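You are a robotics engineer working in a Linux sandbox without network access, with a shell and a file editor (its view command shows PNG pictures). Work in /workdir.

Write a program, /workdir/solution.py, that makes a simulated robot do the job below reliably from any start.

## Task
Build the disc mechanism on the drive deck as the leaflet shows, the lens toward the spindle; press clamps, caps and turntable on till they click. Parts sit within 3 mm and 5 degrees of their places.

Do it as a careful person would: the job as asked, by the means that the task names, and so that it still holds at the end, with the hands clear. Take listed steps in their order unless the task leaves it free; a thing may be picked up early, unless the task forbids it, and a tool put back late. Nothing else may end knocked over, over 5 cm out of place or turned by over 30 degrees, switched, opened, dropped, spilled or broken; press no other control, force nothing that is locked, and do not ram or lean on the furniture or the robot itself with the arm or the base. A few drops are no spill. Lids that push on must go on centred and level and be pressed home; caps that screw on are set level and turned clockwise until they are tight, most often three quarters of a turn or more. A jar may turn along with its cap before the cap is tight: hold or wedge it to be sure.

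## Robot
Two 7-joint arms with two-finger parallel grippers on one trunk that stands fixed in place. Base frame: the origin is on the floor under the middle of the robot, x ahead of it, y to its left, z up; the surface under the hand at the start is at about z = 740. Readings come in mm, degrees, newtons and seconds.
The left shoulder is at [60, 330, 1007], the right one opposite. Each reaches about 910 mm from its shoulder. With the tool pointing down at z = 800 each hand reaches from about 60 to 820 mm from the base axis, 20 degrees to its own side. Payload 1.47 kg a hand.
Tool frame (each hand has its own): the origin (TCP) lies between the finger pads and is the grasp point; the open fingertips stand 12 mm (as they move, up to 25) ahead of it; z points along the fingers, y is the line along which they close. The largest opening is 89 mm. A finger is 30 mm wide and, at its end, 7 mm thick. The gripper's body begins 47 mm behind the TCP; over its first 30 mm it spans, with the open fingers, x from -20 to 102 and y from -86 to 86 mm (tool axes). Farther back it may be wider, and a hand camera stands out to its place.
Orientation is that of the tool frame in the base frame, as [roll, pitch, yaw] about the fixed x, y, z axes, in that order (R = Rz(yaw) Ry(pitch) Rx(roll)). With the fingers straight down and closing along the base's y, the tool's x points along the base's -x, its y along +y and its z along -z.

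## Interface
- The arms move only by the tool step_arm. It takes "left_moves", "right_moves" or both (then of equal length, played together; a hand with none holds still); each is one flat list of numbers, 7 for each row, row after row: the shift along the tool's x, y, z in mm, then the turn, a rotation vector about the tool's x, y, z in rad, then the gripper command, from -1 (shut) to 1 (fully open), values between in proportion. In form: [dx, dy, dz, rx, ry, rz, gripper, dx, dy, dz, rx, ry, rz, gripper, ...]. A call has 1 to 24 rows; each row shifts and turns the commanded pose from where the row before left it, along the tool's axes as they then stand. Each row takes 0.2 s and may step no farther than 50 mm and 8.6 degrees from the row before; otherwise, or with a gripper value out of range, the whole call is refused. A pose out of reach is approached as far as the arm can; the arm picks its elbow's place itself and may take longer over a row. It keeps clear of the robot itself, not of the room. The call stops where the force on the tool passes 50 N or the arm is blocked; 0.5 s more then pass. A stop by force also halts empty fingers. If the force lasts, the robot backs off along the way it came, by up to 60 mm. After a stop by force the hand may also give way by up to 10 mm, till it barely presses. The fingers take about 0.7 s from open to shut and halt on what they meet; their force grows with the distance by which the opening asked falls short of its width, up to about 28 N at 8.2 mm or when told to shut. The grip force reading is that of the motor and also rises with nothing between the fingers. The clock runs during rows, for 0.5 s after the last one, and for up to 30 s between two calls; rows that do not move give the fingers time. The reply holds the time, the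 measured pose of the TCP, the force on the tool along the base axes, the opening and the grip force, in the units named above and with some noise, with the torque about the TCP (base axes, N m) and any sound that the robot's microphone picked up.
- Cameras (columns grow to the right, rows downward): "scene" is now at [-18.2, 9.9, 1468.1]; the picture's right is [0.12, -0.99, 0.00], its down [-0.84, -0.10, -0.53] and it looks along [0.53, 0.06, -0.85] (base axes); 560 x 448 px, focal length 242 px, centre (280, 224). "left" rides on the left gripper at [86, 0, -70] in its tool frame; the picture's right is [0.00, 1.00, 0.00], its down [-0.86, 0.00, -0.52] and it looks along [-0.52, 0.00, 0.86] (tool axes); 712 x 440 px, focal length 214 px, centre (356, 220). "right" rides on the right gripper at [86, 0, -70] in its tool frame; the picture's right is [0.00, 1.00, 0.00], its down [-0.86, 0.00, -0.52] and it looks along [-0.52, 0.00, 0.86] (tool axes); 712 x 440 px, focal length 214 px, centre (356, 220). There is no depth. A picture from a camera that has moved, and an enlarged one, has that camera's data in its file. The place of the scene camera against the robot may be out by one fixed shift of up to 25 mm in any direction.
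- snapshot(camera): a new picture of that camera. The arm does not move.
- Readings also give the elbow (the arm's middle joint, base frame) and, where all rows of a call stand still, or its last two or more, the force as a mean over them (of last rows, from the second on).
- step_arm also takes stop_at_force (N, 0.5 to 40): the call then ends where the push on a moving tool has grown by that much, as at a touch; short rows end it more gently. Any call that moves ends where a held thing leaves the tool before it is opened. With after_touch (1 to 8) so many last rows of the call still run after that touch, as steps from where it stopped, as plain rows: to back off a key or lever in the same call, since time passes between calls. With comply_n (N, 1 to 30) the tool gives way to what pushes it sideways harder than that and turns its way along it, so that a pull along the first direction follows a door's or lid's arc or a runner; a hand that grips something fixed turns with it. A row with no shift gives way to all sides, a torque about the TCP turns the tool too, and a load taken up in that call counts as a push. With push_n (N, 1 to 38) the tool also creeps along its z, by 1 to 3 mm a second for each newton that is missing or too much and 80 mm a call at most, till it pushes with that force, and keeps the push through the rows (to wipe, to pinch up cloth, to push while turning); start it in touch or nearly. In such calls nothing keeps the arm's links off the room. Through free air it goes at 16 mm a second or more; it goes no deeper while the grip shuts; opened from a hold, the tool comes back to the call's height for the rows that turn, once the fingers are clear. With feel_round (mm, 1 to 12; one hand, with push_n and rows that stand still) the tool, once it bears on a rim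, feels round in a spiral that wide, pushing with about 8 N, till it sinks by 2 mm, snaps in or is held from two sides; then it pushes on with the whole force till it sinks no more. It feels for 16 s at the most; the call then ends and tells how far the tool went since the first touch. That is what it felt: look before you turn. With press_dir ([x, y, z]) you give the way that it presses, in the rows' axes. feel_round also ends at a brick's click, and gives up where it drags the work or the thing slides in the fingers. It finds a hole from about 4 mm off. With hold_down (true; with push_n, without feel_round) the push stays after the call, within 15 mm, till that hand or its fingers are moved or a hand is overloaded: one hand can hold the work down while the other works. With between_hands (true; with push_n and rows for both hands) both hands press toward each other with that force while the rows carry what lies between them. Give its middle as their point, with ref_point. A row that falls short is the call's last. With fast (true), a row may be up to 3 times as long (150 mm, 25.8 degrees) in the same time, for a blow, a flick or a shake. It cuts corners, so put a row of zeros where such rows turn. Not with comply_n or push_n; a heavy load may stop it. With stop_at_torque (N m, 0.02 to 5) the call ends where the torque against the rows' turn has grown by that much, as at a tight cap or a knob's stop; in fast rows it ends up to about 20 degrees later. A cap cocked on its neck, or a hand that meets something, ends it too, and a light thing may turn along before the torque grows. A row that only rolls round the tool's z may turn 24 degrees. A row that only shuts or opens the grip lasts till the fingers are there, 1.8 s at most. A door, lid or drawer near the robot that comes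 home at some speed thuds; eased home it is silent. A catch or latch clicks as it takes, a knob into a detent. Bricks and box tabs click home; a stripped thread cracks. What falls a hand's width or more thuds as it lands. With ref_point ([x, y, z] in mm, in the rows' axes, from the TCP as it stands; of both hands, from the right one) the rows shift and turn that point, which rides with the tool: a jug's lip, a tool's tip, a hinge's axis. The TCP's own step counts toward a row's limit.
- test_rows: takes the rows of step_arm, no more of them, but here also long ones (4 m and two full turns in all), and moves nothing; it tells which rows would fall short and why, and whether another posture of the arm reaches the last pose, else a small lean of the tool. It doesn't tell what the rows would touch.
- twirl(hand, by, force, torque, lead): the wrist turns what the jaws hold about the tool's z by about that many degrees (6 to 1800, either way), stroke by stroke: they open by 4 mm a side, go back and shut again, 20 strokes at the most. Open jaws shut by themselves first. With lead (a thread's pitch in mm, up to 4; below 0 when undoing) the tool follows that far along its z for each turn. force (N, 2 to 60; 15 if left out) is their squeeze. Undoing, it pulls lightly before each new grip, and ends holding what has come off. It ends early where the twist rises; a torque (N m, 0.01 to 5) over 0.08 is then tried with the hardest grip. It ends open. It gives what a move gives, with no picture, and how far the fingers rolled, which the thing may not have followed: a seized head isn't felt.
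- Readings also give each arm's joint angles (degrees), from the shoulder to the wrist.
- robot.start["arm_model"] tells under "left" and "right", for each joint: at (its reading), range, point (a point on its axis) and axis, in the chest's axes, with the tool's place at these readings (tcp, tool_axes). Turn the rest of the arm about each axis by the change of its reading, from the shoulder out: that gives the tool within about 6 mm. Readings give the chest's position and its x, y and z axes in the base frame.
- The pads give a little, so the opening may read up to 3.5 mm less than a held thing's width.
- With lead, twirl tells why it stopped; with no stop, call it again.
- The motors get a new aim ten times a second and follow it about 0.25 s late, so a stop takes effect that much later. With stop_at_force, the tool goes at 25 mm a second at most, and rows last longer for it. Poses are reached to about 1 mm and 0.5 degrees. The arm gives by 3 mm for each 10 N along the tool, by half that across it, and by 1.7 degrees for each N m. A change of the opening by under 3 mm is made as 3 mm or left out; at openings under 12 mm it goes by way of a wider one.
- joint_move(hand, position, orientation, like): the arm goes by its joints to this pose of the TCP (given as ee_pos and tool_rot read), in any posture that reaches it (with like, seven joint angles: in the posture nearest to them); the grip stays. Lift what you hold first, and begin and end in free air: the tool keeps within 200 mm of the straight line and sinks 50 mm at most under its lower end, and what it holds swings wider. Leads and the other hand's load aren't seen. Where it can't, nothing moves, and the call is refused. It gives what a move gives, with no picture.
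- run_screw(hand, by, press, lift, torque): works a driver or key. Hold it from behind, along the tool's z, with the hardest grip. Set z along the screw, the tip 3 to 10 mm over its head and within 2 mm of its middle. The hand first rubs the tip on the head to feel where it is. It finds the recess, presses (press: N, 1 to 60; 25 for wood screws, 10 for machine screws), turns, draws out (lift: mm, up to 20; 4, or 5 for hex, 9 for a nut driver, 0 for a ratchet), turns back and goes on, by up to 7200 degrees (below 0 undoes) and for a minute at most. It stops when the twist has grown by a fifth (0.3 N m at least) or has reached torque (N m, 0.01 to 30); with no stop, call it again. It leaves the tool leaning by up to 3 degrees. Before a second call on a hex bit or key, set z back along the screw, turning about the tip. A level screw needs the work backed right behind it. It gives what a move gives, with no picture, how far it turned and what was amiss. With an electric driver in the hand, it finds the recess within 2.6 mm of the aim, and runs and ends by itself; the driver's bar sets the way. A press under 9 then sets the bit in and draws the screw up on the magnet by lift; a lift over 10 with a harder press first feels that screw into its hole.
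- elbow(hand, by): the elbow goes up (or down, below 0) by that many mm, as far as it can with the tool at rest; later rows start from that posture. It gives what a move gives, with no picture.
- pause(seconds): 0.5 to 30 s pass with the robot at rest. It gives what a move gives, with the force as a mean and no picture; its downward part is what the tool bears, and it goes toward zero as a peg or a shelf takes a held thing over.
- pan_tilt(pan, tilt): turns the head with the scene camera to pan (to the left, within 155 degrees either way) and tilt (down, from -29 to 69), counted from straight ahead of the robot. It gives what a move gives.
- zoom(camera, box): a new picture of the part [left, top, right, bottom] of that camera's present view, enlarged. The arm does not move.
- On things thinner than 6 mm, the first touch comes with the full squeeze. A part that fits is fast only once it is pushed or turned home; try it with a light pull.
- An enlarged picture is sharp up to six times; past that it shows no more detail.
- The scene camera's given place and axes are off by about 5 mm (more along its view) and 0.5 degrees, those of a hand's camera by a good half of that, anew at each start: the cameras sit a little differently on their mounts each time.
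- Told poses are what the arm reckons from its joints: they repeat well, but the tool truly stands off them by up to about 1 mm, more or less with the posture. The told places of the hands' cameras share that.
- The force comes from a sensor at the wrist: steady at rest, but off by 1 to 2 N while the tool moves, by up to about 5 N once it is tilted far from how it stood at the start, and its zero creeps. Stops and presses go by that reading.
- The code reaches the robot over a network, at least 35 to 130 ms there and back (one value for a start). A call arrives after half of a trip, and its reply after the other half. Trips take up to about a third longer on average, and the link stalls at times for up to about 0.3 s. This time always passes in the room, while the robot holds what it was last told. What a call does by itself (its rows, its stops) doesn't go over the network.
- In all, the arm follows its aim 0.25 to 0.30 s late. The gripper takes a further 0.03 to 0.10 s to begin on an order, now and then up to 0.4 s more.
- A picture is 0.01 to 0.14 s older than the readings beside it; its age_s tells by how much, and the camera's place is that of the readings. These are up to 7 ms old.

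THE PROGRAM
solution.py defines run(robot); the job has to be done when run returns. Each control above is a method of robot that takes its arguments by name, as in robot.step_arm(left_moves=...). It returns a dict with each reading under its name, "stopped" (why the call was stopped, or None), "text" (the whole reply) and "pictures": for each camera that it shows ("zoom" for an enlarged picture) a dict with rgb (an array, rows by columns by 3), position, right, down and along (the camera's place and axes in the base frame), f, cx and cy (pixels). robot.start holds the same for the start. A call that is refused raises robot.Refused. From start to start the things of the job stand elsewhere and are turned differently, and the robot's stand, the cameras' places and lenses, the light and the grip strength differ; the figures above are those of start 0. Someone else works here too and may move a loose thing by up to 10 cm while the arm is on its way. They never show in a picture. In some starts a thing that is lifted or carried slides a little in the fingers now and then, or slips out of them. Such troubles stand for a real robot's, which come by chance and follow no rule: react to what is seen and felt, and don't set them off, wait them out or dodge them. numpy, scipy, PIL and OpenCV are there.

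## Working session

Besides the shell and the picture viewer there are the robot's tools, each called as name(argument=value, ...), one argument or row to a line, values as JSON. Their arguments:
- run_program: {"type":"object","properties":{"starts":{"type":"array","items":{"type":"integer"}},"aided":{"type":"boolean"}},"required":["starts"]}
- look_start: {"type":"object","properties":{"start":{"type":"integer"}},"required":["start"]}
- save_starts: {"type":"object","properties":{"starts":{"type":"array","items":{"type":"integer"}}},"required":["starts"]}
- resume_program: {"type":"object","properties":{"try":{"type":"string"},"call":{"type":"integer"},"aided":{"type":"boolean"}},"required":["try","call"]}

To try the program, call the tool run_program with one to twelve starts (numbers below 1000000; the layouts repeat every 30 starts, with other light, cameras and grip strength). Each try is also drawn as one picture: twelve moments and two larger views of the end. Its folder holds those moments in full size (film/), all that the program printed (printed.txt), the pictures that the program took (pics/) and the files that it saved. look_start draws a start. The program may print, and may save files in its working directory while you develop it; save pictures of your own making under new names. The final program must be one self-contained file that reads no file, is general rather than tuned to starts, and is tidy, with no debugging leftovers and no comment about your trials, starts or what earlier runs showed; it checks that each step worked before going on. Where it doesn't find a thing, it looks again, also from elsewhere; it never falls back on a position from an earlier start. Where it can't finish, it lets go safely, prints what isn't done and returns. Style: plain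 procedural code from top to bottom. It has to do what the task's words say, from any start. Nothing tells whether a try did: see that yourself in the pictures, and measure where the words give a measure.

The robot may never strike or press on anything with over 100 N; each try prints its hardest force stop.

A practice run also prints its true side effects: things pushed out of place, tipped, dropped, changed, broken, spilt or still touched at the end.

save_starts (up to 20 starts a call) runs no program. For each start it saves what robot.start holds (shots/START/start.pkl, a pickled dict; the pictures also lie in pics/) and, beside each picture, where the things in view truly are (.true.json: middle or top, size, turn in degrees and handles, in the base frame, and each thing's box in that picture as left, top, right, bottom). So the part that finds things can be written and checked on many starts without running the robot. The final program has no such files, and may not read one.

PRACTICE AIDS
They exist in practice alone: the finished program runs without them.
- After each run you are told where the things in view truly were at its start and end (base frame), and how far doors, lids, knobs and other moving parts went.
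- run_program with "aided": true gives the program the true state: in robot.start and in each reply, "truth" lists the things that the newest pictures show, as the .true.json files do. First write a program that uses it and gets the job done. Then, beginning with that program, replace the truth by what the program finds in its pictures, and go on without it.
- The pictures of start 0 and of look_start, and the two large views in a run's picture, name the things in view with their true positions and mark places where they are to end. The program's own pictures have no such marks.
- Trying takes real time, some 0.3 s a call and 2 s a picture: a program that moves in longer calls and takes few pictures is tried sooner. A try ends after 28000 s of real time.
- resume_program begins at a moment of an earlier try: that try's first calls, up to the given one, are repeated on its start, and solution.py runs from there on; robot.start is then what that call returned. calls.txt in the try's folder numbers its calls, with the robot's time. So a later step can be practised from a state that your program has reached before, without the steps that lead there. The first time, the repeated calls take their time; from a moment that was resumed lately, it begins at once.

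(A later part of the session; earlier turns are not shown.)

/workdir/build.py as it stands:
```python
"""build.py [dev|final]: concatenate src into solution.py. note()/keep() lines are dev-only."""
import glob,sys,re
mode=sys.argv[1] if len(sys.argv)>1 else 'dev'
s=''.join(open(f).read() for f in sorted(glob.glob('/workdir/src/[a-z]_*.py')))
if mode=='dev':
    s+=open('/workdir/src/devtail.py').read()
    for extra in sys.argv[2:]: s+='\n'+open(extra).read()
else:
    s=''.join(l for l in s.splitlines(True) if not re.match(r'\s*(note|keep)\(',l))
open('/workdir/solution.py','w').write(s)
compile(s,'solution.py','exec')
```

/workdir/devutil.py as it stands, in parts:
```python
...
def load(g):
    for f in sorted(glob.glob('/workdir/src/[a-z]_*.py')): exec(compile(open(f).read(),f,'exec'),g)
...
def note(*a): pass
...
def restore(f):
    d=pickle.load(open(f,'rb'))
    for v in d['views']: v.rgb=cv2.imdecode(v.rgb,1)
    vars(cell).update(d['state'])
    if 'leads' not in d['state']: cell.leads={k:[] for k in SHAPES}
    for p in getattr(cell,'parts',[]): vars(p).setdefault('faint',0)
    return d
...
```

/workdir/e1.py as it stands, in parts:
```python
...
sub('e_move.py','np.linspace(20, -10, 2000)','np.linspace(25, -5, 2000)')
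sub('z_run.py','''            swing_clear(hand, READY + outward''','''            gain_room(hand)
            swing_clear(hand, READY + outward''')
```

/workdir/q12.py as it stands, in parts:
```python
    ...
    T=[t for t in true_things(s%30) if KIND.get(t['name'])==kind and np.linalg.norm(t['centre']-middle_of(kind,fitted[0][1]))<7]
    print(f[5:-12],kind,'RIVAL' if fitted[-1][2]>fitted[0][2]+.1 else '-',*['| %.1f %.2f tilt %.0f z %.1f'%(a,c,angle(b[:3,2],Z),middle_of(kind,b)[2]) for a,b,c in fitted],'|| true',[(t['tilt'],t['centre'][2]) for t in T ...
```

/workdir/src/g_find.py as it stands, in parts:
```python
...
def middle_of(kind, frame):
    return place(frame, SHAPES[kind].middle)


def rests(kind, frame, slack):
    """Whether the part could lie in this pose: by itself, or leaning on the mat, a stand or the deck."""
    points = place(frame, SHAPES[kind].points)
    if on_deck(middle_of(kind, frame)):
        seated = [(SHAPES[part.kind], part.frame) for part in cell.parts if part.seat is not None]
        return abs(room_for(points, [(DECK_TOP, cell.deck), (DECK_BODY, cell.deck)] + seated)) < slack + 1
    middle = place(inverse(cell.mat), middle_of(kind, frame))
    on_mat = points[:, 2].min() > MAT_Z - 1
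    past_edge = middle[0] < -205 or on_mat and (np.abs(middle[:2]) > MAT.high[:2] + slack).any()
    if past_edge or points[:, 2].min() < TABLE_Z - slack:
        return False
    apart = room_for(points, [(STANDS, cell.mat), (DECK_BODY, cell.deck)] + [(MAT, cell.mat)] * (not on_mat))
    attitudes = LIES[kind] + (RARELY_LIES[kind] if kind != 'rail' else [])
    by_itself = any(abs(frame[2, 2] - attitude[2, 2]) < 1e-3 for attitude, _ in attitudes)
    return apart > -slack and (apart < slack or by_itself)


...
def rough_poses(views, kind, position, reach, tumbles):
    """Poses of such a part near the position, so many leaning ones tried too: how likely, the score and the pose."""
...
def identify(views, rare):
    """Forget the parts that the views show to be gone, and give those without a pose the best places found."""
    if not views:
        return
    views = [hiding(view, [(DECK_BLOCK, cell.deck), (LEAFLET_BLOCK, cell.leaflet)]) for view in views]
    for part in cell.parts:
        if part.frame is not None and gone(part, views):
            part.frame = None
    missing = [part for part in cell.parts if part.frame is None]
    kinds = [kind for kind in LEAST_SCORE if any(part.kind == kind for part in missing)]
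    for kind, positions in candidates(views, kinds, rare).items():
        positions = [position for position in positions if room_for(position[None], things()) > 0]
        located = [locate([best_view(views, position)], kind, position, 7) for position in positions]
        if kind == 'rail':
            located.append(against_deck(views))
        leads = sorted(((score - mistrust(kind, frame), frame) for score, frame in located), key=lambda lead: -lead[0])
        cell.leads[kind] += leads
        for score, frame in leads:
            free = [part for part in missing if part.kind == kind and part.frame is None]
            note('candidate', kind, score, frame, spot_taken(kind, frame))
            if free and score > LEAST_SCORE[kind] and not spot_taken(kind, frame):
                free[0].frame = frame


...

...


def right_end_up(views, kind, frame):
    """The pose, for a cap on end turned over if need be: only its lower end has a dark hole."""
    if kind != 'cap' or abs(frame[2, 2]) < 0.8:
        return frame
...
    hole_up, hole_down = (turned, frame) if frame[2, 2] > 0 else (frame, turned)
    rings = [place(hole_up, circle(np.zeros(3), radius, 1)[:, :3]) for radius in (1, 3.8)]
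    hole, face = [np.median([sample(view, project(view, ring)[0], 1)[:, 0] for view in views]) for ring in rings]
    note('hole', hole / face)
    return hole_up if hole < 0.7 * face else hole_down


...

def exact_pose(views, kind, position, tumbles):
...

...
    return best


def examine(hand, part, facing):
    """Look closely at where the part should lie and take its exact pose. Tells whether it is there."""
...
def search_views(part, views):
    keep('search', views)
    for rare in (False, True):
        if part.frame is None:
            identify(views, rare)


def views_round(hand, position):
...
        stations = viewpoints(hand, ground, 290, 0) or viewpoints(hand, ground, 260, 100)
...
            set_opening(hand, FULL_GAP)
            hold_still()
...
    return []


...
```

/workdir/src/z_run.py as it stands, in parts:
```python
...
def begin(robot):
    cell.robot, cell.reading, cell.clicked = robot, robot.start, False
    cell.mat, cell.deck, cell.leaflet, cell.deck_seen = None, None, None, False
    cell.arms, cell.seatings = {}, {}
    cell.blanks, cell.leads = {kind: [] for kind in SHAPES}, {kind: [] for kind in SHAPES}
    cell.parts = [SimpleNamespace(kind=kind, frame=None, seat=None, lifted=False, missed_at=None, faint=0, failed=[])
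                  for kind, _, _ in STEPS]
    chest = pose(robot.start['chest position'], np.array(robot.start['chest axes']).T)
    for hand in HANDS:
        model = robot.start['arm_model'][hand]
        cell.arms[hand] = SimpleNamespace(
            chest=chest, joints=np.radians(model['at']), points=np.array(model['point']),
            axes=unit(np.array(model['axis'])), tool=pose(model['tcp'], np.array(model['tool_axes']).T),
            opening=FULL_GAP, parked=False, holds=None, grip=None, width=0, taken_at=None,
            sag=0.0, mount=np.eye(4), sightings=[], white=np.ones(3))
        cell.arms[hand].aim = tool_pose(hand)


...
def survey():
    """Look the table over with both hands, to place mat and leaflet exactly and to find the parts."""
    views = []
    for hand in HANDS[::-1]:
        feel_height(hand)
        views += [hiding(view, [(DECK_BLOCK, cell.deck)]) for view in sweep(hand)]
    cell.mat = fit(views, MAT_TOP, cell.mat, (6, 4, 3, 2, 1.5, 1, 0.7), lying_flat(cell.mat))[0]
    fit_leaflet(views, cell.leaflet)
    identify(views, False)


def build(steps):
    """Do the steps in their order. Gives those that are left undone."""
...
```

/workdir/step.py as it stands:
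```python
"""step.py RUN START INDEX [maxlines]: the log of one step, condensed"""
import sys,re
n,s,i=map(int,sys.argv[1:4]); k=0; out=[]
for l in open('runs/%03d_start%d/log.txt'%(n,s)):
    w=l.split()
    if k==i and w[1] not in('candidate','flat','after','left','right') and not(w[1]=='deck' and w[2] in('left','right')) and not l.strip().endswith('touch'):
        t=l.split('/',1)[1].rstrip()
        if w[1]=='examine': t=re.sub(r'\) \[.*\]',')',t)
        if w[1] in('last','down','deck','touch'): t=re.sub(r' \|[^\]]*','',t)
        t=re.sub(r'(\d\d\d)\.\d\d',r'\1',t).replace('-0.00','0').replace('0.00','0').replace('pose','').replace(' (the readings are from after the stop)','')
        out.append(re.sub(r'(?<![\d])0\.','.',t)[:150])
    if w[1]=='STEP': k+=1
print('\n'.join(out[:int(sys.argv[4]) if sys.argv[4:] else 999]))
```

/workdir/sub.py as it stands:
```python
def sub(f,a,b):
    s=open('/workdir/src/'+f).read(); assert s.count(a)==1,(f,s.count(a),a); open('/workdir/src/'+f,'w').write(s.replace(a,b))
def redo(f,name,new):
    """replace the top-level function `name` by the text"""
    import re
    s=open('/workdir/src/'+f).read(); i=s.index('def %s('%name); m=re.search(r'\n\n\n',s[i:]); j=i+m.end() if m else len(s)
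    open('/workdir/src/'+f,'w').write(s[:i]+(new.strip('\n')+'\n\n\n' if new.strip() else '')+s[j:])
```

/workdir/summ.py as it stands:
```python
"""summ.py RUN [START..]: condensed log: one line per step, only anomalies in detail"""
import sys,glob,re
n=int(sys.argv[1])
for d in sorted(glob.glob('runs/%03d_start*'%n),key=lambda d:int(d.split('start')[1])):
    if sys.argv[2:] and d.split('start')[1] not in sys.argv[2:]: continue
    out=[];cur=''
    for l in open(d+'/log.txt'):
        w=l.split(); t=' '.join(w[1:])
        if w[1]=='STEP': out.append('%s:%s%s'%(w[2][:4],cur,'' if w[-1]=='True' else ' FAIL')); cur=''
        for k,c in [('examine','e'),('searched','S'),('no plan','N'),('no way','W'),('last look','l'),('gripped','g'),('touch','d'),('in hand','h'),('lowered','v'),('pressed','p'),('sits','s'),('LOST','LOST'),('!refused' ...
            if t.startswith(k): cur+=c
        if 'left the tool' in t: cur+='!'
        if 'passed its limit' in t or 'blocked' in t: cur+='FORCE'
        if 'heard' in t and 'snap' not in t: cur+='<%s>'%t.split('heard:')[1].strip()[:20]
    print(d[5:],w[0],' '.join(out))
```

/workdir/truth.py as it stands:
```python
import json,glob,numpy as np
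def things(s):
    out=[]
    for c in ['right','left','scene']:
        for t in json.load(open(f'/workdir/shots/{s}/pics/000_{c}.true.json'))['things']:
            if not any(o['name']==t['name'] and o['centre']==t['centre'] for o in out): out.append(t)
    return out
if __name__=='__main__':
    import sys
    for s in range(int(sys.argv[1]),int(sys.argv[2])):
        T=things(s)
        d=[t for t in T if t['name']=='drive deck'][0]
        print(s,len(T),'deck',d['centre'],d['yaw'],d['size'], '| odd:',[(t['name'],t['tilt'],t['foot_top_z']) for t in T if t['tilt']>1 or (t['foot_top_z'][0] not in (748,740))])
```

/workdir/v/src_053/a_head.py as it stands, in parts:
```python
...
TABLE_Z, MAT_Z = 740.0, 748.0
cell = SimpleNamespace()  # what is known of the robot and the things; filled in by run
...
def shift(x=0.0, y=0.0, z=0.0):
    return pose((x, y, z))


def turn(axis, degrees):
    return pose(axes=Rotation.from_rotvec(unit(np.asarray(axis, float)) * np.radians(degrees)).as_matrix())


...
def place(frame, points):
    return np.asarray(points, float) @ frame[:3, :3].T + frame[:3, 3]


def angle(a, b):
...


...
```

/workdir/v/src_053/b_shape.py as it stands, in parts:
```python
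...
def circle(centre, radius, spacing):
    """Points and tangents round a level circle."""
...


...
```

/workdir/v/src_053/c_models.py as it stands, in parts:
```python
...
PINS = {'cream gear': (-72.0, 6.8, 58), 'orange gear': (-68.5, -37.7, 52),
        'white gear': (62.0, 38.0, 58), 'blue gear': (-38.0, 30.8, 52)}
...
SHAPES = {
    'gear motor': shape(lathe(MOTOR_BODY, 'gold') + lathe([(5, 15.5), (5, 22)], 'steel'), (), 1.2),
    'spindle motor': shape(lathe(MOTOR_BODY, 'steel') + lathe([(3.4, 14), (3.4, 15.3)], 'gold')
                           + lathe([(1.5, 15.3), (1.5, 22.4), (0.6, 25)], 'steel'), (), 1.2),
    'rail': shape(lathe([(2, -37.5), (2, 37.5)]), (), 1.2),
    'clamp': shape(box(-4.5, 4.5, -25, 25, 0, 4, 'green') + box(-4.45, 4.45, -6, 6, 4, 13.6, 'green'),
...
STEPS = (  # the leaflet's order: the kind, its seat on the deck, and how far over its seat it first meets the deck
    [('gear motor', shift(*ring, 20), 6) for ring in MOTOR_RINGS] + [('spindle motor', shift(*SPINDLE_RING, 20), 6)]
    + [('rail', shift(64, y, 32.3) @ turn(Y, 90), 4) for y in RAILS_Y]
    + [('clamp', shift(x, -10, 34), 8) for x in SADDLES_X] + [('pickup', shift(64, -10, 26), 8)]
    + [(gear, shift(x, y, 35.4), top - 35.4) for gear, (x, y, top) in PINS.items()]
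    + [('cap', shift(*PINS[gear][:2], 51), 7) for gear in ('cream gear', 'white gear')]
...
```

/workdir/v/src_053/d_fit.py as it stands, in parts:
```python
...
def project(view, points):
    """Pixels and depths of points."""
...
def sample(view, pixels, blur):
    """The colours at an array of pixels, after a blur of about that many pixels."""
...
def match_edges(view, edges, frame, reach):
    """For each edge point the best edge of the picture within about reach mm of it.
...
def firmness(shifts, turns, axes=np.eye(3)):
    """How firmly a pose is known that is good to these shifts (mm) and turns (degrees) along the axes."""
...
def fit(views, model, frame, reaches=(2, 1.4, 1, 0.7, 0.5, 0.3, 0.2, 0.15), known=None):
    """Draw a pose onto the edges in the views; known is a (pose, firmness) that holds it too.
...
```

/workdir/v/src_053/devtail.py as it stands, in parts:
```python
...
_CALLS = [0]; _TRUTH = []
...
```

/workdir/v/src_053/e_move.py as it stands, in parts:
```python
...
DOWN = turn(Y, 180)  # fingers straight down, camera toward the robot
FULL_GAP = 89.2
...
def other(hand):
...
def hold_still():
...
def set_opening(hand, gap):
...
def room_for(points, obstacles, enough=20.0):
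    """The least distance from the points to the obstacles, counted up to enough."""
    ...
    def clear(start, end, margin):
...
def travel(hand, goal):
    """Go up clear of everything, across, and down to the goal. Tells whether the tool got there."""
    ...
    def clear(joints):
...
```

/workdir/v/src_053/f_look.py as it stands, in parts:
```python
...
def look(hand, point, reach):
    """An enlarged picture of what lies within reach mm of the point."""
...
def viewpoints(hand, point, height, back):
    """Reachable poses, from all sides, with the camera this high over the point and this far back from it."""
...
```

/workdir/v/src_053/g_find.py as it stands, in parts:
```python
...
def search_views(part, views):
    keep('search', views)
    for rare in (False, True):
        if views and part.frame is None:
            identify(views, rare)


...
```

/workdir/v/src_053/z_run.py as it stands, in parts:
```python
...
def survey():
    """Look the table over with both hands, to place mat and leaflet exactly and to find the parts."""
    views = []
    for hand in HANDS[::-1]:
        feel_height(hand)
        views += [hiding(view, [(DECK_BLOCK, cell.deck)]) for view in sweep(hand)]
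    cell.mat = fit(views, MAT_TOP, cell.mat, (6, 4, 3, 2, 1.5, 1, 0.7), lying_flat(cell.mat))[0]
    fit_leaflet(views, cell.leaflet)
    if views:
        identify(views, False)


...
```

```bash
cd /workdir && export OMP_NUM_THREADS=1 OPENBLAS_NUM_THREADS=1 && cp -r src v/src_053 && cat > /tmp/e2.py <<'EOF'
from sub import *
redo('g_find.py','views_round','''def views_round(hand, position):
    """Pictures from high up of all that lies round a place, by this hand if that can be."""
    ground = np.r_[position[:2], MAT_Z]
    for hand in (hand, other(hand)):
        facing = cell.arms[hand].aim[:3, 0]
        stations = viewpoints(hand, ground, 290, 0) or viewpoints(hand, ground, 260, 100)
        if stations and travel(hand, min(stations, key=lambda tool: angle(tool[:3, 0], facing))):
            set_opening(hand, FULL_GAP)
            hold_still()
            return [look(hand, position + side * cell.arms[hand].aim[:3, 0], 100) for side in (-60, 60)]
    return []
''')
sub('g_find.py','''and give those without a pose the best places found."""
''','''and give those without a pose the best places found."""
    if not views:
        return
''')
sub('g_find.py','if views and part.frame is None:','if part.frame is None:')
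sub('z_run.py','''    if views:
        identify(views, False)''','''    identify(views, False)''')
redo('g_find.py','right_end_up','''def turned_over(frame, height):
    """The pose turned upside down about the point at this height on its axis."""
    return frame @ shift(z=height) @ turn(X, 180) @ shift(z=-height)


def right_end_up(views, kind, frame):
    """The pose, for a cap on end turned over if need be: only its lower end has a dark hole."""
    if kind != 'cap' or abs(frame[2, 2]) < 0.8:
        return frame
    turned = turned_over(frame, SHAPES[kind].middle[2])
    hole_up, hole_down = (turned, frame) if frame[2, 2] > 0 else (frame, turned)
    rings = [place(hole_up, circle(np.zeros(3), radius, 1)[:, :3]) for radius in (1, 3.8)]
    hole, face = [np.median([sample(view, project(view, ring)[0], 1)[:, 0] for view in views]) for ring in rings]
    note('hole', hole / face)
    return hole_up if hole < 0.7 * face else hole_down
''')
redo('g_find.py','exact_pose','''def exact_pose(views, kind, position, tumbles):
    """The score, fitted pose and support of the likeliest pose, or of a rival that fits the edges plainly better."""
    def fitted(score, rough):
        return score, *fit(views, SHAPES[kind], rough, known=(rough, firmness(2, 5)))

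    found = rough_poses(views, kind, position, 16, tumbles)
    best, rival = [fitted(score, right_end_up(views, kind, rough))
                   for _, score, rough in (found[0], max(found, key=lambda entry: entry[1]))]
    best = rival if rival[2] > best[2] + 0.1 else best
    if kind in PINS or kind == 'turntable':  # a disc's outline is the same either way up
        rival = fitted(best[0], turned_over(best[1], SHAPES[kind].cones[0, 5] / 2))
        note('turned over', best[2], rival[2])
        best = rival if rival[2] > best[2] + 0.03 else best
    return best
''')
EOF
PYTHONPATH=. python3 /tmp/e2.py
cat > q16.py <<'EOF'
from devutil import *
import devutil as D
D.note=lambda *a:None
files=[f for n in sys.argv[1].split(',') for f in sorted(glob.glob('runs/%03d_start*/keep/*_examine.pkl'%int(n)))]
rows=[]
for f in files:
    d=pickle.load(open(f,'rb'))
    if d['kind'] not in PINS and d['kind']!='turntable' or not d['views']: continue
    d=restore(f); v,k=d['views'],d['kind']
    def fitted(r): return fit(v,SHAPES[k],r,known=(r,firmness(2,5)))
    found=rough_poses(v,k,d['position'],16,0)
    a=fitted(found[0][2]); b=fitted(turned_over(a[0],SHAPES[k].cones[0,5]/2)); b2=fitted(b[0])
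    rows.append((k,a[1]-b[1]))
    if a[0][2,2]<.99 or b[1]>a[1]-0.05: print(f[5:].replace('/keep','')[:-12],k,'score %.1f z %.2f sup %.2f | z %.2f sup %.2f %.2f'%(found[0][1],a[0][2,2],a[1],b[0][2,2],b[1],b2[1]),flush=True)
for k in sorted({r[0] for r in rows}): print(k,np.percentile([r[1] for r in rows if r[0]==k],[0,10,50,100]).round(2))
EOF
(timeout 560 python3 q16.py 53,52,48 > /tmp/a.txt & timeout 560 python3 q16.py 46 > /tmp/b.txt; wait); cat /tmp/a.txt /tmp/b.txt
```

```text
053_start96/085 cream gear score 4.7 z 1.00 sup 0.63 | z -1.00 sup 0.63 0.64
053_start96/087 cream gear score 7.2 z -0.90 sup 0.46 | z 0.93 sup 0.68 0.67
053_start96/089 cream gear score 6.8 z -0.99 sup 0.45 | z 1.00 sup 0.45 0.45
052_start22/093 cream gear score 5.5 z 0.99 sup 0.71 | z -0.99 sup 0.61 0.55
052_start22/104 orange gear score 9.8 z 1.00 sup 0.34 | z -1.00 sup 0.38 0.38
052_start22/111 white gear score 5.7 z 1.00 sup 0.38 | z -1.00 sup 0.43 0.47
052_start22/152 turntable score 9.4 z 0.94 sup 0.63 | z -0.94 sup 0.78 0.78
052_start22/154 turntable score 4.1 z -0.58 sup 0.35 | z 0.65 sup 0.26 0.27
052_start22/156 turntable score 10.8 z 1.00 sup 0.38 | z -1.00 sup 0.45 0.45
048_start22/062 cream gear score 6.6 z 0.99 sup 0.70 | z -0.99 sup 0.62 0.61
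048_start22/064 cream gear score 1.1 z -0.02 sup 0.17 | z 0.06 sup 0.17 0.17
048_start22/066 cream gear score 6.4 z -1.00 sup 0.64 | z 1.00 sup 0.47 0.47
048_start22/080 cream gear score -0.4 z 0.06 sup 0.20 | z -0.10 sup 0.27 0.27
048_start22/105 cream gear score -1.1 z -0.02 sup 0.06 | z 0.06 sup 0.06 0.06
048_start22/130 cream gear score -1.0 z -0.50 sup 0.23 | z 0.48 sup 0.17 0.17
blue gear [0.08 0.08 0.09 0.11]
cream gear [-0.22 -0.07  0.    0.17]
orange gear [-0.04 -0.03  0.02  0.08]
turntable [-0.15 -0.14 -0.07  0.09]
white gear [-0.05 -0.03  0.06  0.11]
046_start121/092 blue gear score 8.4 z 1.00 sup 0.37 | z -1.00 sup 0.41 0.42
046_start121/109 turntable score 10.6 z 1.00 sup 0.58 | z -1.00 sup 0.64 0.64
046_start122/091 white gear score 6.8 z 0.95 sup 0.70 | z -0.95 sup 0.54 0.44
046_start122/115 turntable score 9.3 z 0.85 sup 0.59 | z -0.86 sup 0.69 0.69
046_start126/113 turntable score 9.7 z 1.00 sup 0.62 | z -1.00 sup 0.69 0.68
046_start131/062 cream gear score 6.9 z 0.98 sup 0.74 | z -0.98 sup 0.63 0.62
046_start131/104 turntable score 9.4 z 0.91 sup 0.69 | z -0.95 sup 0.68 0.67
046_start134/066 cream gear score 4.1 z 0.99 sup 0.60 | z -0.99 sup 0.59 0.59
046_start134/068 cream gear score 3.9 z 0.99 sup 0.52 | z -0.99 sup 0.49 0.51
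046_start134/070 cream gear score 4.1 z 0.99 sup 0.53 | z -0.99 sup 0.51 0.51
046_start134/072 cream gear score 3.9 z 0.99 sup 0.53 | z -0.98 sup 0.48 0.54
046_start134/074 cream gear score 3.7 z 0.99 sup 0.52 | z -0.98 sup 0.50 0.50
046_start134/076 cream gear score 3.9 z 0.99 sup 0.58 | z -0.99 sup 0.55 0.55
046_start134/087 cream gear score 4.0 z 0.99 sup 0.58 | z -0.99 sup 0.55 0.56
046_start134/100 cream gear score 3.8 z 0.99 sup 0.56 | z -0.98 sup 0.49 0.50
046_start134/113 cream gear score 3.8 z 0.99 sup 0.56 | z -0.99 sup 0.52 0.54
046_start134/127 white gear score 6.2 z 1.00 sup 0.51 | z -1.00 sup 0.52 0.50
046_start134/134 blue gear score 9.0 z 0.84 sup 0.56 | z -0.85 sup 0.44 0.43
046_start134/151 turntable score 10.5 z 1.00 sup 0.48 | z -1.00 sup 0.49 0.49
046_start135/073 orange gear score 8.7 z 1.00 sup 0.52 | z -1.00 sup 0.48 0.46
046_start135/087 blue gear score 9.1 z 1.00 sup 0.55 | z -1.00 sup 0.51 0.49
046_start135/089 blue gear score -3.6 z -0.57 sup 0.05 | z 0.53 sup 0.05 0.06
046_start135/091 blue gear score 8.5 z 1.00 sup 0.44 | z -1.00 sup 0.44 0.49
046_start135/108 turntable score 10.6 z 1.00 sup 0.45 | z -1.00 sup 0.53 0.55
046_start136/102 turntable score 10.6 z 1.00 sup 0.65 | z -1.00 sup 0.69 0.69
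046_start137/073 orange gear score 10.4 z 1.00 sup 0.45 | z -1.00 sup 0.41 0.41
046_start137/104 turntable score 11.6 z 1.00 sup 0.60 | z -1.00 sup 0.71 0.70
046_start139/085 blue gear score 8.3 z 1.00 sup 0.45 | z -1.00 sup 0.42 0.44
046_start139/102 turntable score 10.6 z 1.00 sup 0.48 | z -1.00 sup 0.54 0.54
046_start152/080 white gear score 7.1 z 0.95 sup 0.64 | z -0.96 sup 0.42 0.42
046_start152/104 turntable score 9.6 z 0.85 sup 0.64 | z -0.85 sup 0.79 0.79
046_start188/104 turntable score 10.1 z 1.00 sup 0.60 | z -1.00 sup 0.63 0.63
046_start315/111 turntable score 10.7 z 1.00 sup 0.62 | z -1.00 sup 0.76 0.76
blue gear [-0.03  0.    0.08  0.24]
cream gear [0.01 0.03 0.06 0.12]
orange gear [0.04 0.04 0.08 0.13]
turntable [-0.15 -0.14 -0.07  0.01]
white gear [-0.01  0.07  0.08  0.22]
```

```bash
cd /workdir && export OMP_NUM_THREADS=1 OPENBLAS_NUM_THREADS=1 && cat > q16.py <<'EOF'
from devutil import *
import devutil as D
D.note=lambda *a:None
files=[f for n in sys.argv[1].split(',') for f in sorted(glob.glob('runs/%03d_start*/keep/*_examine.pkl'%int(n)))]
rows=[]
for f in files:
    d=pickle.load(open(f,'rb'))
    if d['kind'] not in PINS and d['kind']!='turntable' or not d['views']: continue
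    d=restore(f); v,k=d['views'],d['kind']; m=SHAPES[k]
    def fitted(r): return fit(v,m,r,known=(r,firmness(2,5)))
    found=rough_poses(v,k,d['position'],16,0)
    a=fitted(found[0][2]); up=a if a[0][2,2]>0 else fitted(turned_over(a[0],m.cones[0,5]/2))
    top=m.edges[m.edges[:,2]>m.high[2]-0.1]
    q=np.mean([match_edges(x,top,up[0],0.5)[3].mean() for x in v])
    q2=np.mean([match_edges(x,top,up[0],1)[3].mean() for x in v])
    rows.append((k,q))
    if a[0][2,2]<0 or q<0.6: print(f[5:].replace('/keep','')[:-12],k,'score %.1f z %.2f sup %.2f | hub %.2f %.2f'%(found[0][1],a[0][2,2],a[1],q,q2),flush=True)
for k in sorted({r[0] for r in rows}): print(k,np.percentile([r[1] for r in rows if r[0]==k],[0,10,50,100]).round(2))
EOF
(timeout 570 python3 q16.py 53,52,48,40 > /tmp/a.txt & timeout 570 python3 q16.py 46,37 > /tmp/b.txt; wait); cat /tmp/a.txt /tmp/b.txt; python3 summ.py 46 134;  python3 step.py 46 134 8 200 | grep -v "^c.*deck" | head -50
```

```text
053_start96/087 cream gear score 7.2 z -0.90 sup 0.46 | hub 0.92 0.94
053_start96/089 cream gear score 6.8 z -0.99 sup 0.45 | hub 0.09 0.13
052_start22/154 turntable score 4.1 z -0.58 sup 0.35 | hub 0.39 0.36
048_start22/064 cream gear score 1.1 z -0.02 sup 0.17 | hub 0.15 0.19
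048_start22/066 cream gear score 6.4 z -1.00 sup 0.64 | hub 0.17 0.22
048_start22/080 cream gear score -0.4 z 0.06 sup 0.20 | hub 0.31 0.41
048_start22/105 cream gear score -1.1 z -0.02 sup 0.06 | hub 0.05 0.07
048_start22/130 cream gear score -1.0 z -0.50 sup 0.23 | hub 0.26 0.31
blue gear [0.8  0.85 0.92 0.94]
cream gear [0.05 0.15 0.86 0.92]
orange gear [0.79 0.82 0.91 0.93]
turntable [0.39 0.73 0.89 0.97]
white gear [0.67 0.74 0.85 0.95]
046_start135/089 blue gear score -3.6 z -0.57 sup 0.05 | hub 0.10 0.10
037_start106/076 white gear score 7.0 z 1.00 sup 0.31 | hub 0.59 0.72
037_start92/080 white gear score 1.2 z -0.80 sup 0.10 | hub 0.11 0.10
blue gear [0.1  0.84 0.91 0.95]
cream gear [0.78 0.82 0.88 0.93]
orange gear [0.85 0.87 0.91 0.94]
turntable [0.84 0.88 0.93 0.98]
white gear [0.11 0.78 0.85 0.9 ]
046_start134 2113/c1015/k155 gear:elghvs gear:elghvs spin:elghvs rail:elgv rail:elgv clam:elgdelghvp clam:eleeSelgRdelghvp pick:elghvs crea:eeSeeSeeSeeSeeSeeSeeSeeSelghvs oran:elghvs whit:elghvs blue:elghvs cap:elghvpp cap:elghvpp turn:elghvpp
c490/k66 examine cream gear 3.97 .62 .47 ([537 348 744] z[0 .17 .99] h.0) 0
c490/k66 examine cream gear 3.97 .62 .47 ([537 348 744] z[0 .17 .99] h.0) 1200
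c495/k67 searched cream gear ([538 348 745] z[-.01 .21 .98] h.0)
c501/k68 examine cream gear 3.75 .51 .44 ([538 348 744] z[0 .16 .99] h.0) 0
c501/k68 examine cream gear 3.75 .51 .44 ([538 348 744] z[0 .16 .99] h.0) 1200
c505/k69 searched cream gear ([537 348 745] z[-.01 .21 .98] h.0)
c511/k70 examine cream gear 3.96 .52 .46 ([538 348 744] z[0 .17 .99] h-.0) 0
c511/k70 examine cream gear 3.96 .52 .46 ([538 348 744] z[0 .17 .99] h-.0) 1200
c515/k71 searched cream gear ([538 348 745] z[-.01 .21 .98] h.0)
c525/k72 examine cream gear 3.97 .52 .44 ([538 348 744] z[-.01 .16 .99] h.0) 0
c525/k72 examine cream gear 3.97 .52 .44 ([538 348 744] z[-.01 .16 .99] h.0) 1200
c529/k73 searched cream gear ([538 348 745] z[-.01 .21 .98] h.0)
c535/k74 examine cream gear 3.61 .54 .40 ([538 348 744] z[-.01 .16 .99] h.0) 0
c535/k74 examine cream gear 3.61 .54 .40 ([538 348 744] z[-.01 .16 .99] h.0) 1200
c539/k75 searched cream gear ([537 348 745] z[-.01 .21 .98] h.0)
c545/k76 examine cream gear 3.82 .58 .44 ([538 348 744] z[0 .17 .99] h-.0) 0
c545/k76 examine cream gear 3.82 .58 .44 ([538 348 744] z[0 .17 .99] h-.0) 1200
c580/k86 lead 4.20 ([538 347 745] z[-.01 .21 .98] h.0)
c580/k86 searched cream gear ([538 347 745] z[-.01 .21 .98] h.0)
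c588/k87 examine cream gear 3.76 .58 .45 ([538 348 744] z[0 .17 .99] h-.0) 0
c588/k87 examine cream gear 3.76 .58 .45 ([538 348 744] z[0 .17 .99] h-.0) 1200
c636/k99 lead 3.19 ([537 348 745] z[-.01 .21 .98] h.0)
c636/k99 lead 3.19 ([537 348 745] z[-.01 .21 .98] h.0)
c636/k99 searched cream gear ([537 348 745] z[-.01 .21 .98] h.0)
c646/k100 examine cream gear 3.62 .50 .43 ([538 348 744] z[.02 .19 .98] h-.2) 0
c646/k100 examine cream gear 3.62 .50 .43 ([538 348 744] z[.02 .19 .98] h-.2) 1200
c694/k112 lead 2.66 ([538 347 745] z[-.01 .21 .98] h.0)
c694/k112 lead 2.66 ([538 347 745] z[-.01 .21 .98] h.0)
c694/k112 searched cream gear ([538 347 745] z[-.01 .21 .98] h.0)
c700/k113 examine cream gear 3.58 .53 .42 ([538 348 744] z[0 .17 .99] h.0) 0
c700/k113 planned []
c700/k113 plan left 4.40 25 True ([538 353 775] z[0 -.17 -.99] h14.8)
c705/k113 last look .85 [.13 .26 -.02]
c710/k114 down [.21 -.45 -.30] [-.30 -.30 .30]
c712/k114 gripped 12.40 28.40 [-.20 -.30 0] [.21 -.45 -.40 | .02 .33 .08]
c717/k114 in hand [.69 .69] [.05 -.03 .35 | -.01 .22 0]
c724/k116 lowered [-.19 -.48 .45 | -.01 -.46 .17] [-.70 .40 5.20]
c729/k117 sits [.73 .64 .47] [-.02 -.21 .57 | -.07 .15 0]
c729/k118 STEP cream gear True
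```

```bash
cd /workdir && export OMP_NUM_THREADS=1 OPENBLAS_NUM_THREADS=1 && cat > /tmp/e3.py <<'EOF'
from sub import *
redo('g_find.py','turned_over','''def turned_over(frame, height):
    """The pose turned upside down about the point at this height on its axis."""
    return frame @ shift(z=height) @ turn(X, 180) @ shift(z=-height)


def fit_near(views, kind, rough):
    return fit(views, SHAPES[kind], rough, known=(rough, firmness(2, 5)))


def cap_way_up(views, frame):
    """The pose of a cap on end, turned over if need be: only its lower end has a dark hole."""
    turned = turned_over(frame, SHAPES['cap'].middle[2])
    hole_up, hole_down = (turned, frame) if frame[2, 2] > 0 else (frame, turned)
    rings = [place(hole_up, circle(np.zeros(3), radius, 1)[:, :3]) for radius in (1, 3.8)]
    hole, face = [np.median([sample(view, project(view, ring)[0], 1)[:, 0] for view in views]) for ring in rings]
    note('hole', hole / face)
    return hole_up if hole < 0.7 * face else hole_down


def disc_way_up(views, kind, frame):
    """The pose of a gear or the turntable, turned over if need be: only its upper side shows a hub."""
    model = SHAPES[kind]
    half, top = model.cones[0, 5] / 2, model.edges[model.edges[:, 2] > model.high[2] - 0.1]
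    hub_up = fit_near(views, kind, frame if frame[2, 2] > 0 else turned_over(fit_near(views, kind, frame)[0], half))[0]
    shown = np.mean([match_edges(view, top, hub_up, 0.5)[3] for view in views])
    note('hub', shown)
    if frame[2, 2] > 0:
        return frame if shown > 0.3 else turned_over(hub_up, half)
    return hub_up if shown > 0.55 else frame
''')
redo('g_find.py','right_end_up','''def right_way_up(views, kind, frame):
    """The pose, turned over if need be for the parts whose outline is alike either way up."""
    if kind == 'cap' and abs(frame[2, 2]) > 0.8:
        return cap_way_up(views, frame)
    if kind in (*PINS, 'turntable') and abs(frame[2, 2]) > 0.5:
        return disc_way_up(views, kind, frame)
    return frame
''')
redo('g_find.py','exact_pose','''def exact_pose(views, kind, position, tumbles):
    """The score, fitted pose and support of the likeliest pose, or of the one that scores best if it fits better."""
    found = rough_poses(views, kind, position, 16, tumbles)
    fitted = [(score, *fit_near(views, kind, right_way_up(views, kind, rough)))
              for _, score, rough in (found[0], max(found, key=lambda entry: entry[1]))]
    return fitted[int(fitted[1][2] > fitted[0][2] + 0.1)]
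''')
sub('g_find.py','''    """Whether the part could lie in this pose: by itself, or leaning on the mat, a stand or the deck."""''','''    """Whether the part could lie in this pose: by itself, or leaning on the mat, a stand, the deck or a part."""''')
sub('g_find.py','''    return apart > -slack and (apart < slack or by_itself)
''','''    others = [(SHAPES[part.kind], part.frame) for part in cell.parts if part.kind != kind and part.frame is not None]
    return apart > -slack and (apart < slack or by_itself or abs(room_for(points, others, slack)) < slack)
''')
EOF
PYTHONPATH=. python3 /tmp/e3.py
cat > q17.py <<'EOF'
"""replay examine() on kept views; print those whose result differs from the logged state"""
from devutil import *
import devutil as D
LOG=[]
D.note=lambda *a:LOG.append(a); D.keep=lambda *a,**k:None
n_all=0
for n in sys.argv[1].split(','):
  for f in sorted(glob.glob('runs/%03d_start*/keep/*_examine.pkl'%int(n))):
    d=restore(f); v,k=d['views'],d['kind']
    if not v: continue
    i=int(os.path.basename(f)[:3])
    old=[l.split(' ',1)[1].strip() for l in open(os.path.dirname(f)+'/../log.txt') if l.split()[0].endswith('/k%d'%i) and l.split()[1]=='examine']
    if sys.argv[2:] and len(old)==1 and ('1.00] h' in old[0] and '-1.00] h' not in old[0] or k in('rail','clamp')): continue
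    part=min((p for p in cell.parts if p.kind==k and p.frame is not None),key=lambda p:np.linalg.norm(middle_of(k,p.frame)-d['position']))
    D.stereo_views=lambda *a:v; LOG.clear()
    ok=examine('left',part,DOWN); n_all+=1
    e=[a for a in LOG if a[0]=='examine'][-1]
    print(f[5:].replace('/keep','')[:-12],old[-1][8:].replace('pose',''),'=>',ok,'%.1f %.2f'%e[2:4],e[5][:3,3].round(),e[5][:3,2].round(2),e[-1],flush=True)
EOF
(timeout 570 python3 q17.py 53 odd > /tmp/a.txt & timeout 570 python3 q17.py 52 odd > /tmp/b.txt; wait); cat /tmp/a.txt /tmp/b.txt | sed 's/\[0.00 0.00 0.00 | 0.00 0.00 0.00\]//'
```

```text
053_start96/004 gear motor 8.74 0.79 0.87 ([280.79 -233.37 747.96] z[0.00 -0.00 1.00] h-82.2)  1200 => True 8.7 0.79 [ 281. -233.  748.] [ 0. -0.  1.] 1200
053_start96/053 clamp 8.02 0.77 0.92 ([490.00 -62.26 763.45] z[0.21 0.40 -0.89] h-27.0)  1200 => True 8.2 0.77 [490. -62. 763.] [ 0.21  0.4  -0.89] 1200
053_start96/055 clamp 8.03 0.73 0.92 ([364.16 -119.36 747.90] z[-0.01 0.00 1.00] h29.9)  1200 => True 8.1 0.73 [ 364. -119.  748.] [-0.01  0.01  1.  ] 1200
053_start96/074 pickup 4.92 0.49 0.43 ([554.72 -65.50 761.57] z[0.33 -0.94 -0.00] h11.8)  1200 => False 4.9 0.49 [555. -65. 762.] [ 0.33 -0.94 -0.  ] 1200
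053_start96/076 pickup 6.01 0.48 0.81 ([555.20 -65.39 761.67] z[0.33 -0.94 0.00] h-7.3)  0 => True 6.0 0.48 [555. -65. 762.] [ 0.33 -0.94  0.  ] 0
053_start96/087 cream gear 7.23 0.46 0.93 ([484.05 261.74 763.20] z[0.14 -0.41 -0.90] h105.0)  0 => True 7.2 0.67 [485. 260. 758.] [-0.13  0.35  0.93] 0
053_start96/089 cream gear 6.82 0.46 1.00 ([556.01 325.68 764.22] z[-0.10 -0.02 -0.99] h29.8)  0 => True 6.8 0.45 [556. 326. 764.] [-0.11 -0.02 -0.99] 0
052_start22/004 gear motor 8.28 0.39 0.86 ([364.93 -303.76 747.43] z[-0.00 0.01 1.00] h-0.0)  1200 => True 8.3 0.39 [ 365. -304.  747.] [-0.    0.01  1.  ] 1200
052_start22/011 gear motor 7.43 0.37 0.84 ([492.98 -343.38 747.86] z[-0.02 -0.00 1.00] h-0.0)  1200 => True 7.4 0.37 [ 493. -343.  748.] [-0.02 -0.    1.  ] 1200
052_start22/020 spindle motor 0.70 0.04 1.00 ([447.58 -202.62 764.62] z[-0.61 -0.38 -0.69] h30.0)  1200 => False 0.7 0.04 [ 448. -203.  765.] [-0.6  -0.37 -0.7 ] 1200
052_start22/022 spindle motor 4.58 0.38 0.73 ([361.29 -260.29 747.55] z[-0.00 0.03 1.00] h-0.0)  1200 => True 4.6 0.38 [ 361. -260.  748.] [-0.    0.03  1.  ] 1200
052_start22/033 rail 5.47 0.63 1.00 ([553.37 -109.54 750.03] z[0.79 0.61 0.03] h125.1)  1200 => True 5.5 0.63 [ 553. -110.  750.] [0.79 0.61 0.03] 1200
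052_start22/049 clamp 6.93 0.38 0.96 ([328.94 -143.94 752.46] z[-0.25 -0.96 -0.11] h68.2)  1200 => True 6.8 0.38 [ 329. -144.  752.] [-0.25 -0.96 -0.1 ] 1200
052_start22/053 clamp 7.69 0.50 0.83 ([428.98 -118.84 761.77] z[0.04 -0.01 -1.00] h-20.4)  1200 => True 7.7 0.51 [ 429. -119.  762.] [ 0.04 -0.01 -1.  ] 1200
052_start22/056 clamp 6.06 0.71 0.98 ([400.23 -235.25 762.28] z[0.01 0.00 -1.00] h-150.2)  1200 => True 6.1 0.71 [ 400. -235.  762.] [ 0.01  0.01 -1.  ] 1200
052_start22/080 pickup 1.74 0.11 0.83 ([466.09 -97.41 769.10] z[-0.01 -0.05 -1.00] h178.3)  1200 => False 2.0 0.14 [486. -99. 775.] [ 0.42  0.55 -0.73] 1200
052_start22/082 pickup 6.60 0.48 0.94 ([454.32 -187.76 769.21] z[0.10 -0.12 -0.99] h37.7)  1200 => True 6.6 0.48 [ 454. -188.  769.] [ 0.1  -0.12 -0.99] 1200
052_start22/084 pickup 5.66 0.56 0.99 ([403.04 -173.44 774.35] z[0.49 -0.87 0.01] h29.3)  0 => True 5.7 0.56 [ 403. -173.  774.] [ 0.49 -0.87  0.01] 0
052_start22/093 cream gear 5.55 0.71 0.65 ([509.03 435.11 744.23] z[0.01 0.15 0.99] h-0.0)  0 => True 5.5 0.71 [509. 435. 744.] [0.01 0.15 0.99] 0
052_start22/104 orange gear 9.82 0.35 0.98 ([433.63 222.42 748.20] z[-0.02 -0.02 1.00] h-0.0)  1200 => True 9.8 0.34 [434. 222. 748.] [-0.01 -0.02  1.  ] 1200
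052_start22/111 white gear 6.03 0.35 0.85 ([325.74 224.11 747.58] z[-0.01 -0.02 1.00] h-0.6)  1200 => True 6.0 0.36 [326. 224. 748.] [-0.01 -0.03  1.  ] 1200
052_start22/135 cap 8.10 0.36 0.91 ([531.41 200.52 748.18] z[-0.01 -0.02 1.00] h-0.0)  1200 => True 8.1 0.35 [531. 201. 748.] [ 0.   -0.01  1.  ] 1200
052_start22/142 cap 7.62 0.57 0.94 ([536.60 32.79 780.18] z[-0.00 0.01 -1.00] h12.9)  1200 => True 7.7 0.57 [537.  33. 780.] [-0.01  0.01 -1.  ] 1200
052_start22/143 cap 7.19 0.40 0.88 ([537.07 32.45 780.19] z[0.01 0.04 -1.00] h-0.0)  1200 => True 7.5 0.41 [537.  32. 780.] [-0.    0.05 -1.  ] 1200
052_start22/145 cap 6.22 0.49 0.89 ([421.50 -147.00 753.63] z[-0.86 0.50 0.05] h149.9)  0 => True 6.2 0.52 [ 421. -147.  754.] [-0.87  0.5   0.05] 0
052_start22/147 cap 8.02 0.29 0.87 ([411.35 -184.65 748.35] z[0.03 -0.01 1.00] h0.0)  1200 => True 8.0 0.30 [ 411. -185.  748.] [ 0.02 -0.02  1.  ] 1200
052_start22/152 turntable 9.47 0.63 0.91 ([326.11 374.38 745.38] z[-0.33 0.03 0.94] h0.3)  0 => True 9.4 0.63 [326. 374. 745.] [-0.33  0.03  0.94] 0
052_start22/154 turntable 4.05 0.32 0.89 ([477.52 138.73 761.68] z[-0.07 -0.82 -0.56] h89.9)  1200 => False 4.1 0.35 [476. 139. 761.] [-0.01 -0.82 -0.58] 1200
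052_start22/156 turntable 10.84 0.37 0.95 ([503.79 201.58 748.10] z[-0.02 -0.00 1.00] h-0.0)  1200 => True 10.8 0.38 [504. 202. 748.] [-0.02 -0.    1.  ] 1200
```

```bash
cd /workdir && tail -3 runs/053_start96/calls.txt | cut -c1-150; cat > x_resume.py <<'EOF'

def run(robot):
    begin(robot); d=_pk.load(open('/workdir/runs/053_start96/keep/089_examine.pkl','rb')); d['state'].pop('reading')
    vars(cell).update(d['state']); _CALLS[0]=d.get('call',0)
    print(len(build(STEPS[8:9])),'undone')
EOF
python3 build.py dev x_resume.py
```

```text
853 1205.2 s pause
854 1205.2 s zoom
855 1208.0 s step_arm
```

resume_program(
  try="053_start96",
  call=856,
)

```text
refused: call: 1 to 855 in that try
```

resume_program(
  try="053_start96",
  call=855,
)

```text
start 96: the program ran to its end; ended at 1375 s after 103 calls; force stops 0; side effects: none; picture: runs/054_start96/film.png
truly, at the start (base frame, mm): drive deck middle [476.0, 24.0, 777.0], turned -3.0 degrees; silver spindle motor middle [340.0, -153.0, 760.0], turned 37.0 degrees; gold gear motor middle [291.0, -262.0, 759.0], turned 48.0 degrees; gold gear motor middle [320.0, -12.0, 759.0], turned 79.0 degrees; large cream gear middle [465.0, 426.0, 755.0], turned 179.0 degrees; white gear middle [300.0, 359.0, 755.0], turned -36.0 degrees; orange gear middle [493.0, 245.0, 755.0], turned -138.0 degrees; small blue gear middle [315.0, 434.0, 755.0], turned -134.0 degrees; steel guide rail middle [473.0, -194.0, 750.0], turned 92.0 degrees; steel guide rail middle [535.0, -280.0, 750.0], turned 34.0 degrees; laser pickup middle [421.0, -301.0, 757.0], turned 173.0 degrees; red gear cap middle [338.0, 478.0, 746.0], turned 84.0 degrees; red gear cap middle [333.0, 247.0, 754.0],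 turned 12.0 degrees; green rail clamp middle [271.0, -133.0, 752.0], turned -175.0 degrees; green rail clamp middle [407.0, -233.0, 752.0], turned -174.0 degrees; black turntable middle [274.0, -30.0, 755.0], turned 72.0 degrees
truly, at the end (base frame, mm): drive deck middle [476.0, 24.0, 777.0], turned -3.0 degrees; silver spindle motor middle [478.0, 14.0, 780.0], turned 12.0 degrees; gold gear motor middle [386.0, -16.0, 779.0], turned 57.0 degrees; gold gear motor middle [565.0, 57.0, 779.0], turned 148.0 degrees; large cream gear middle [404.0, 35.0, 791.0], turned 87.0 degrees; white gear middle [300.0, 359.0, 755.0], turned -36.0 degrees; orange gear middle [493.0, 245.0, 755.0], turned -138.0 degrees; small blue gear middle [315.0, 434.0, 755.0], turned -134.0 degrees; steel guide rail middle [538.0, -10.0, 780.0], turned 177.0 degrees; steel guide rail middle [541.0, 30.0, 780.0], turned 177.0 degrees; laser pickup middle [539.0, 10.0, 783.0], turned -3.0 degrees; red gear cap middle [338.0, 478.0, 746.0], turned 84.0 degrees; red gear cap middle [333.0, 247.0, 754.0], turned 12.0 degrees; green rail clamp middle [506.0, 12.0, 789.0], turned -3.0 degrees; black turntable middle [269.0, -30.0, 755.0], turned 59.0 degrees; pale grey work mat middle [432.0, 65.0, 750.0], turned -93.0 degrees
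0 undone
```

```bash
cd /workdir; python3 summ.py 54; python3 step.py 54 96 0 60 | grep -E "examine|plan |hub"; python3 build.py dev x_drop.py
```

```text
054_start96 1071/c959/k12 crea:eelgdelgRdelghvs
c862/k2 hub .08
c862/k2 hub .08
c862/k2 examine cream gear 7.03 .48 1.00 ([554 326 764] z[-.07 -.06 -1.00] h44.9) 0
c870/k3 hub .12
c870/k3 hub .12
c870/k3 examine cream gear 8.23 .63 .99 ([553 325 763] z[0 0 -1.00] h-.0) 0
c870/k3 plan left 36.92 66.40 False ([557 332 774] z[-.25 -.43 -.87] h59.9)
c897/k5 examine cream gear 4.98 .47 .73 ([536 349 775] z[-.71 -.70 .01] h-135.2) 0
c897/k5 plan right 20.42 25 False ([515 328 784] z[.35 .35 -.87] h-135.2)
c934/k7 hub .91
c934/k7 hub .91
c934/k7 examine cream gear 6.37 .71 .73 ([520 378 747] z[0 0 1.00] h.0) 0
c934/k7 plan left 6.83 25 True ([520 378 778] z[0 0 -1.00] h-15.0)
```

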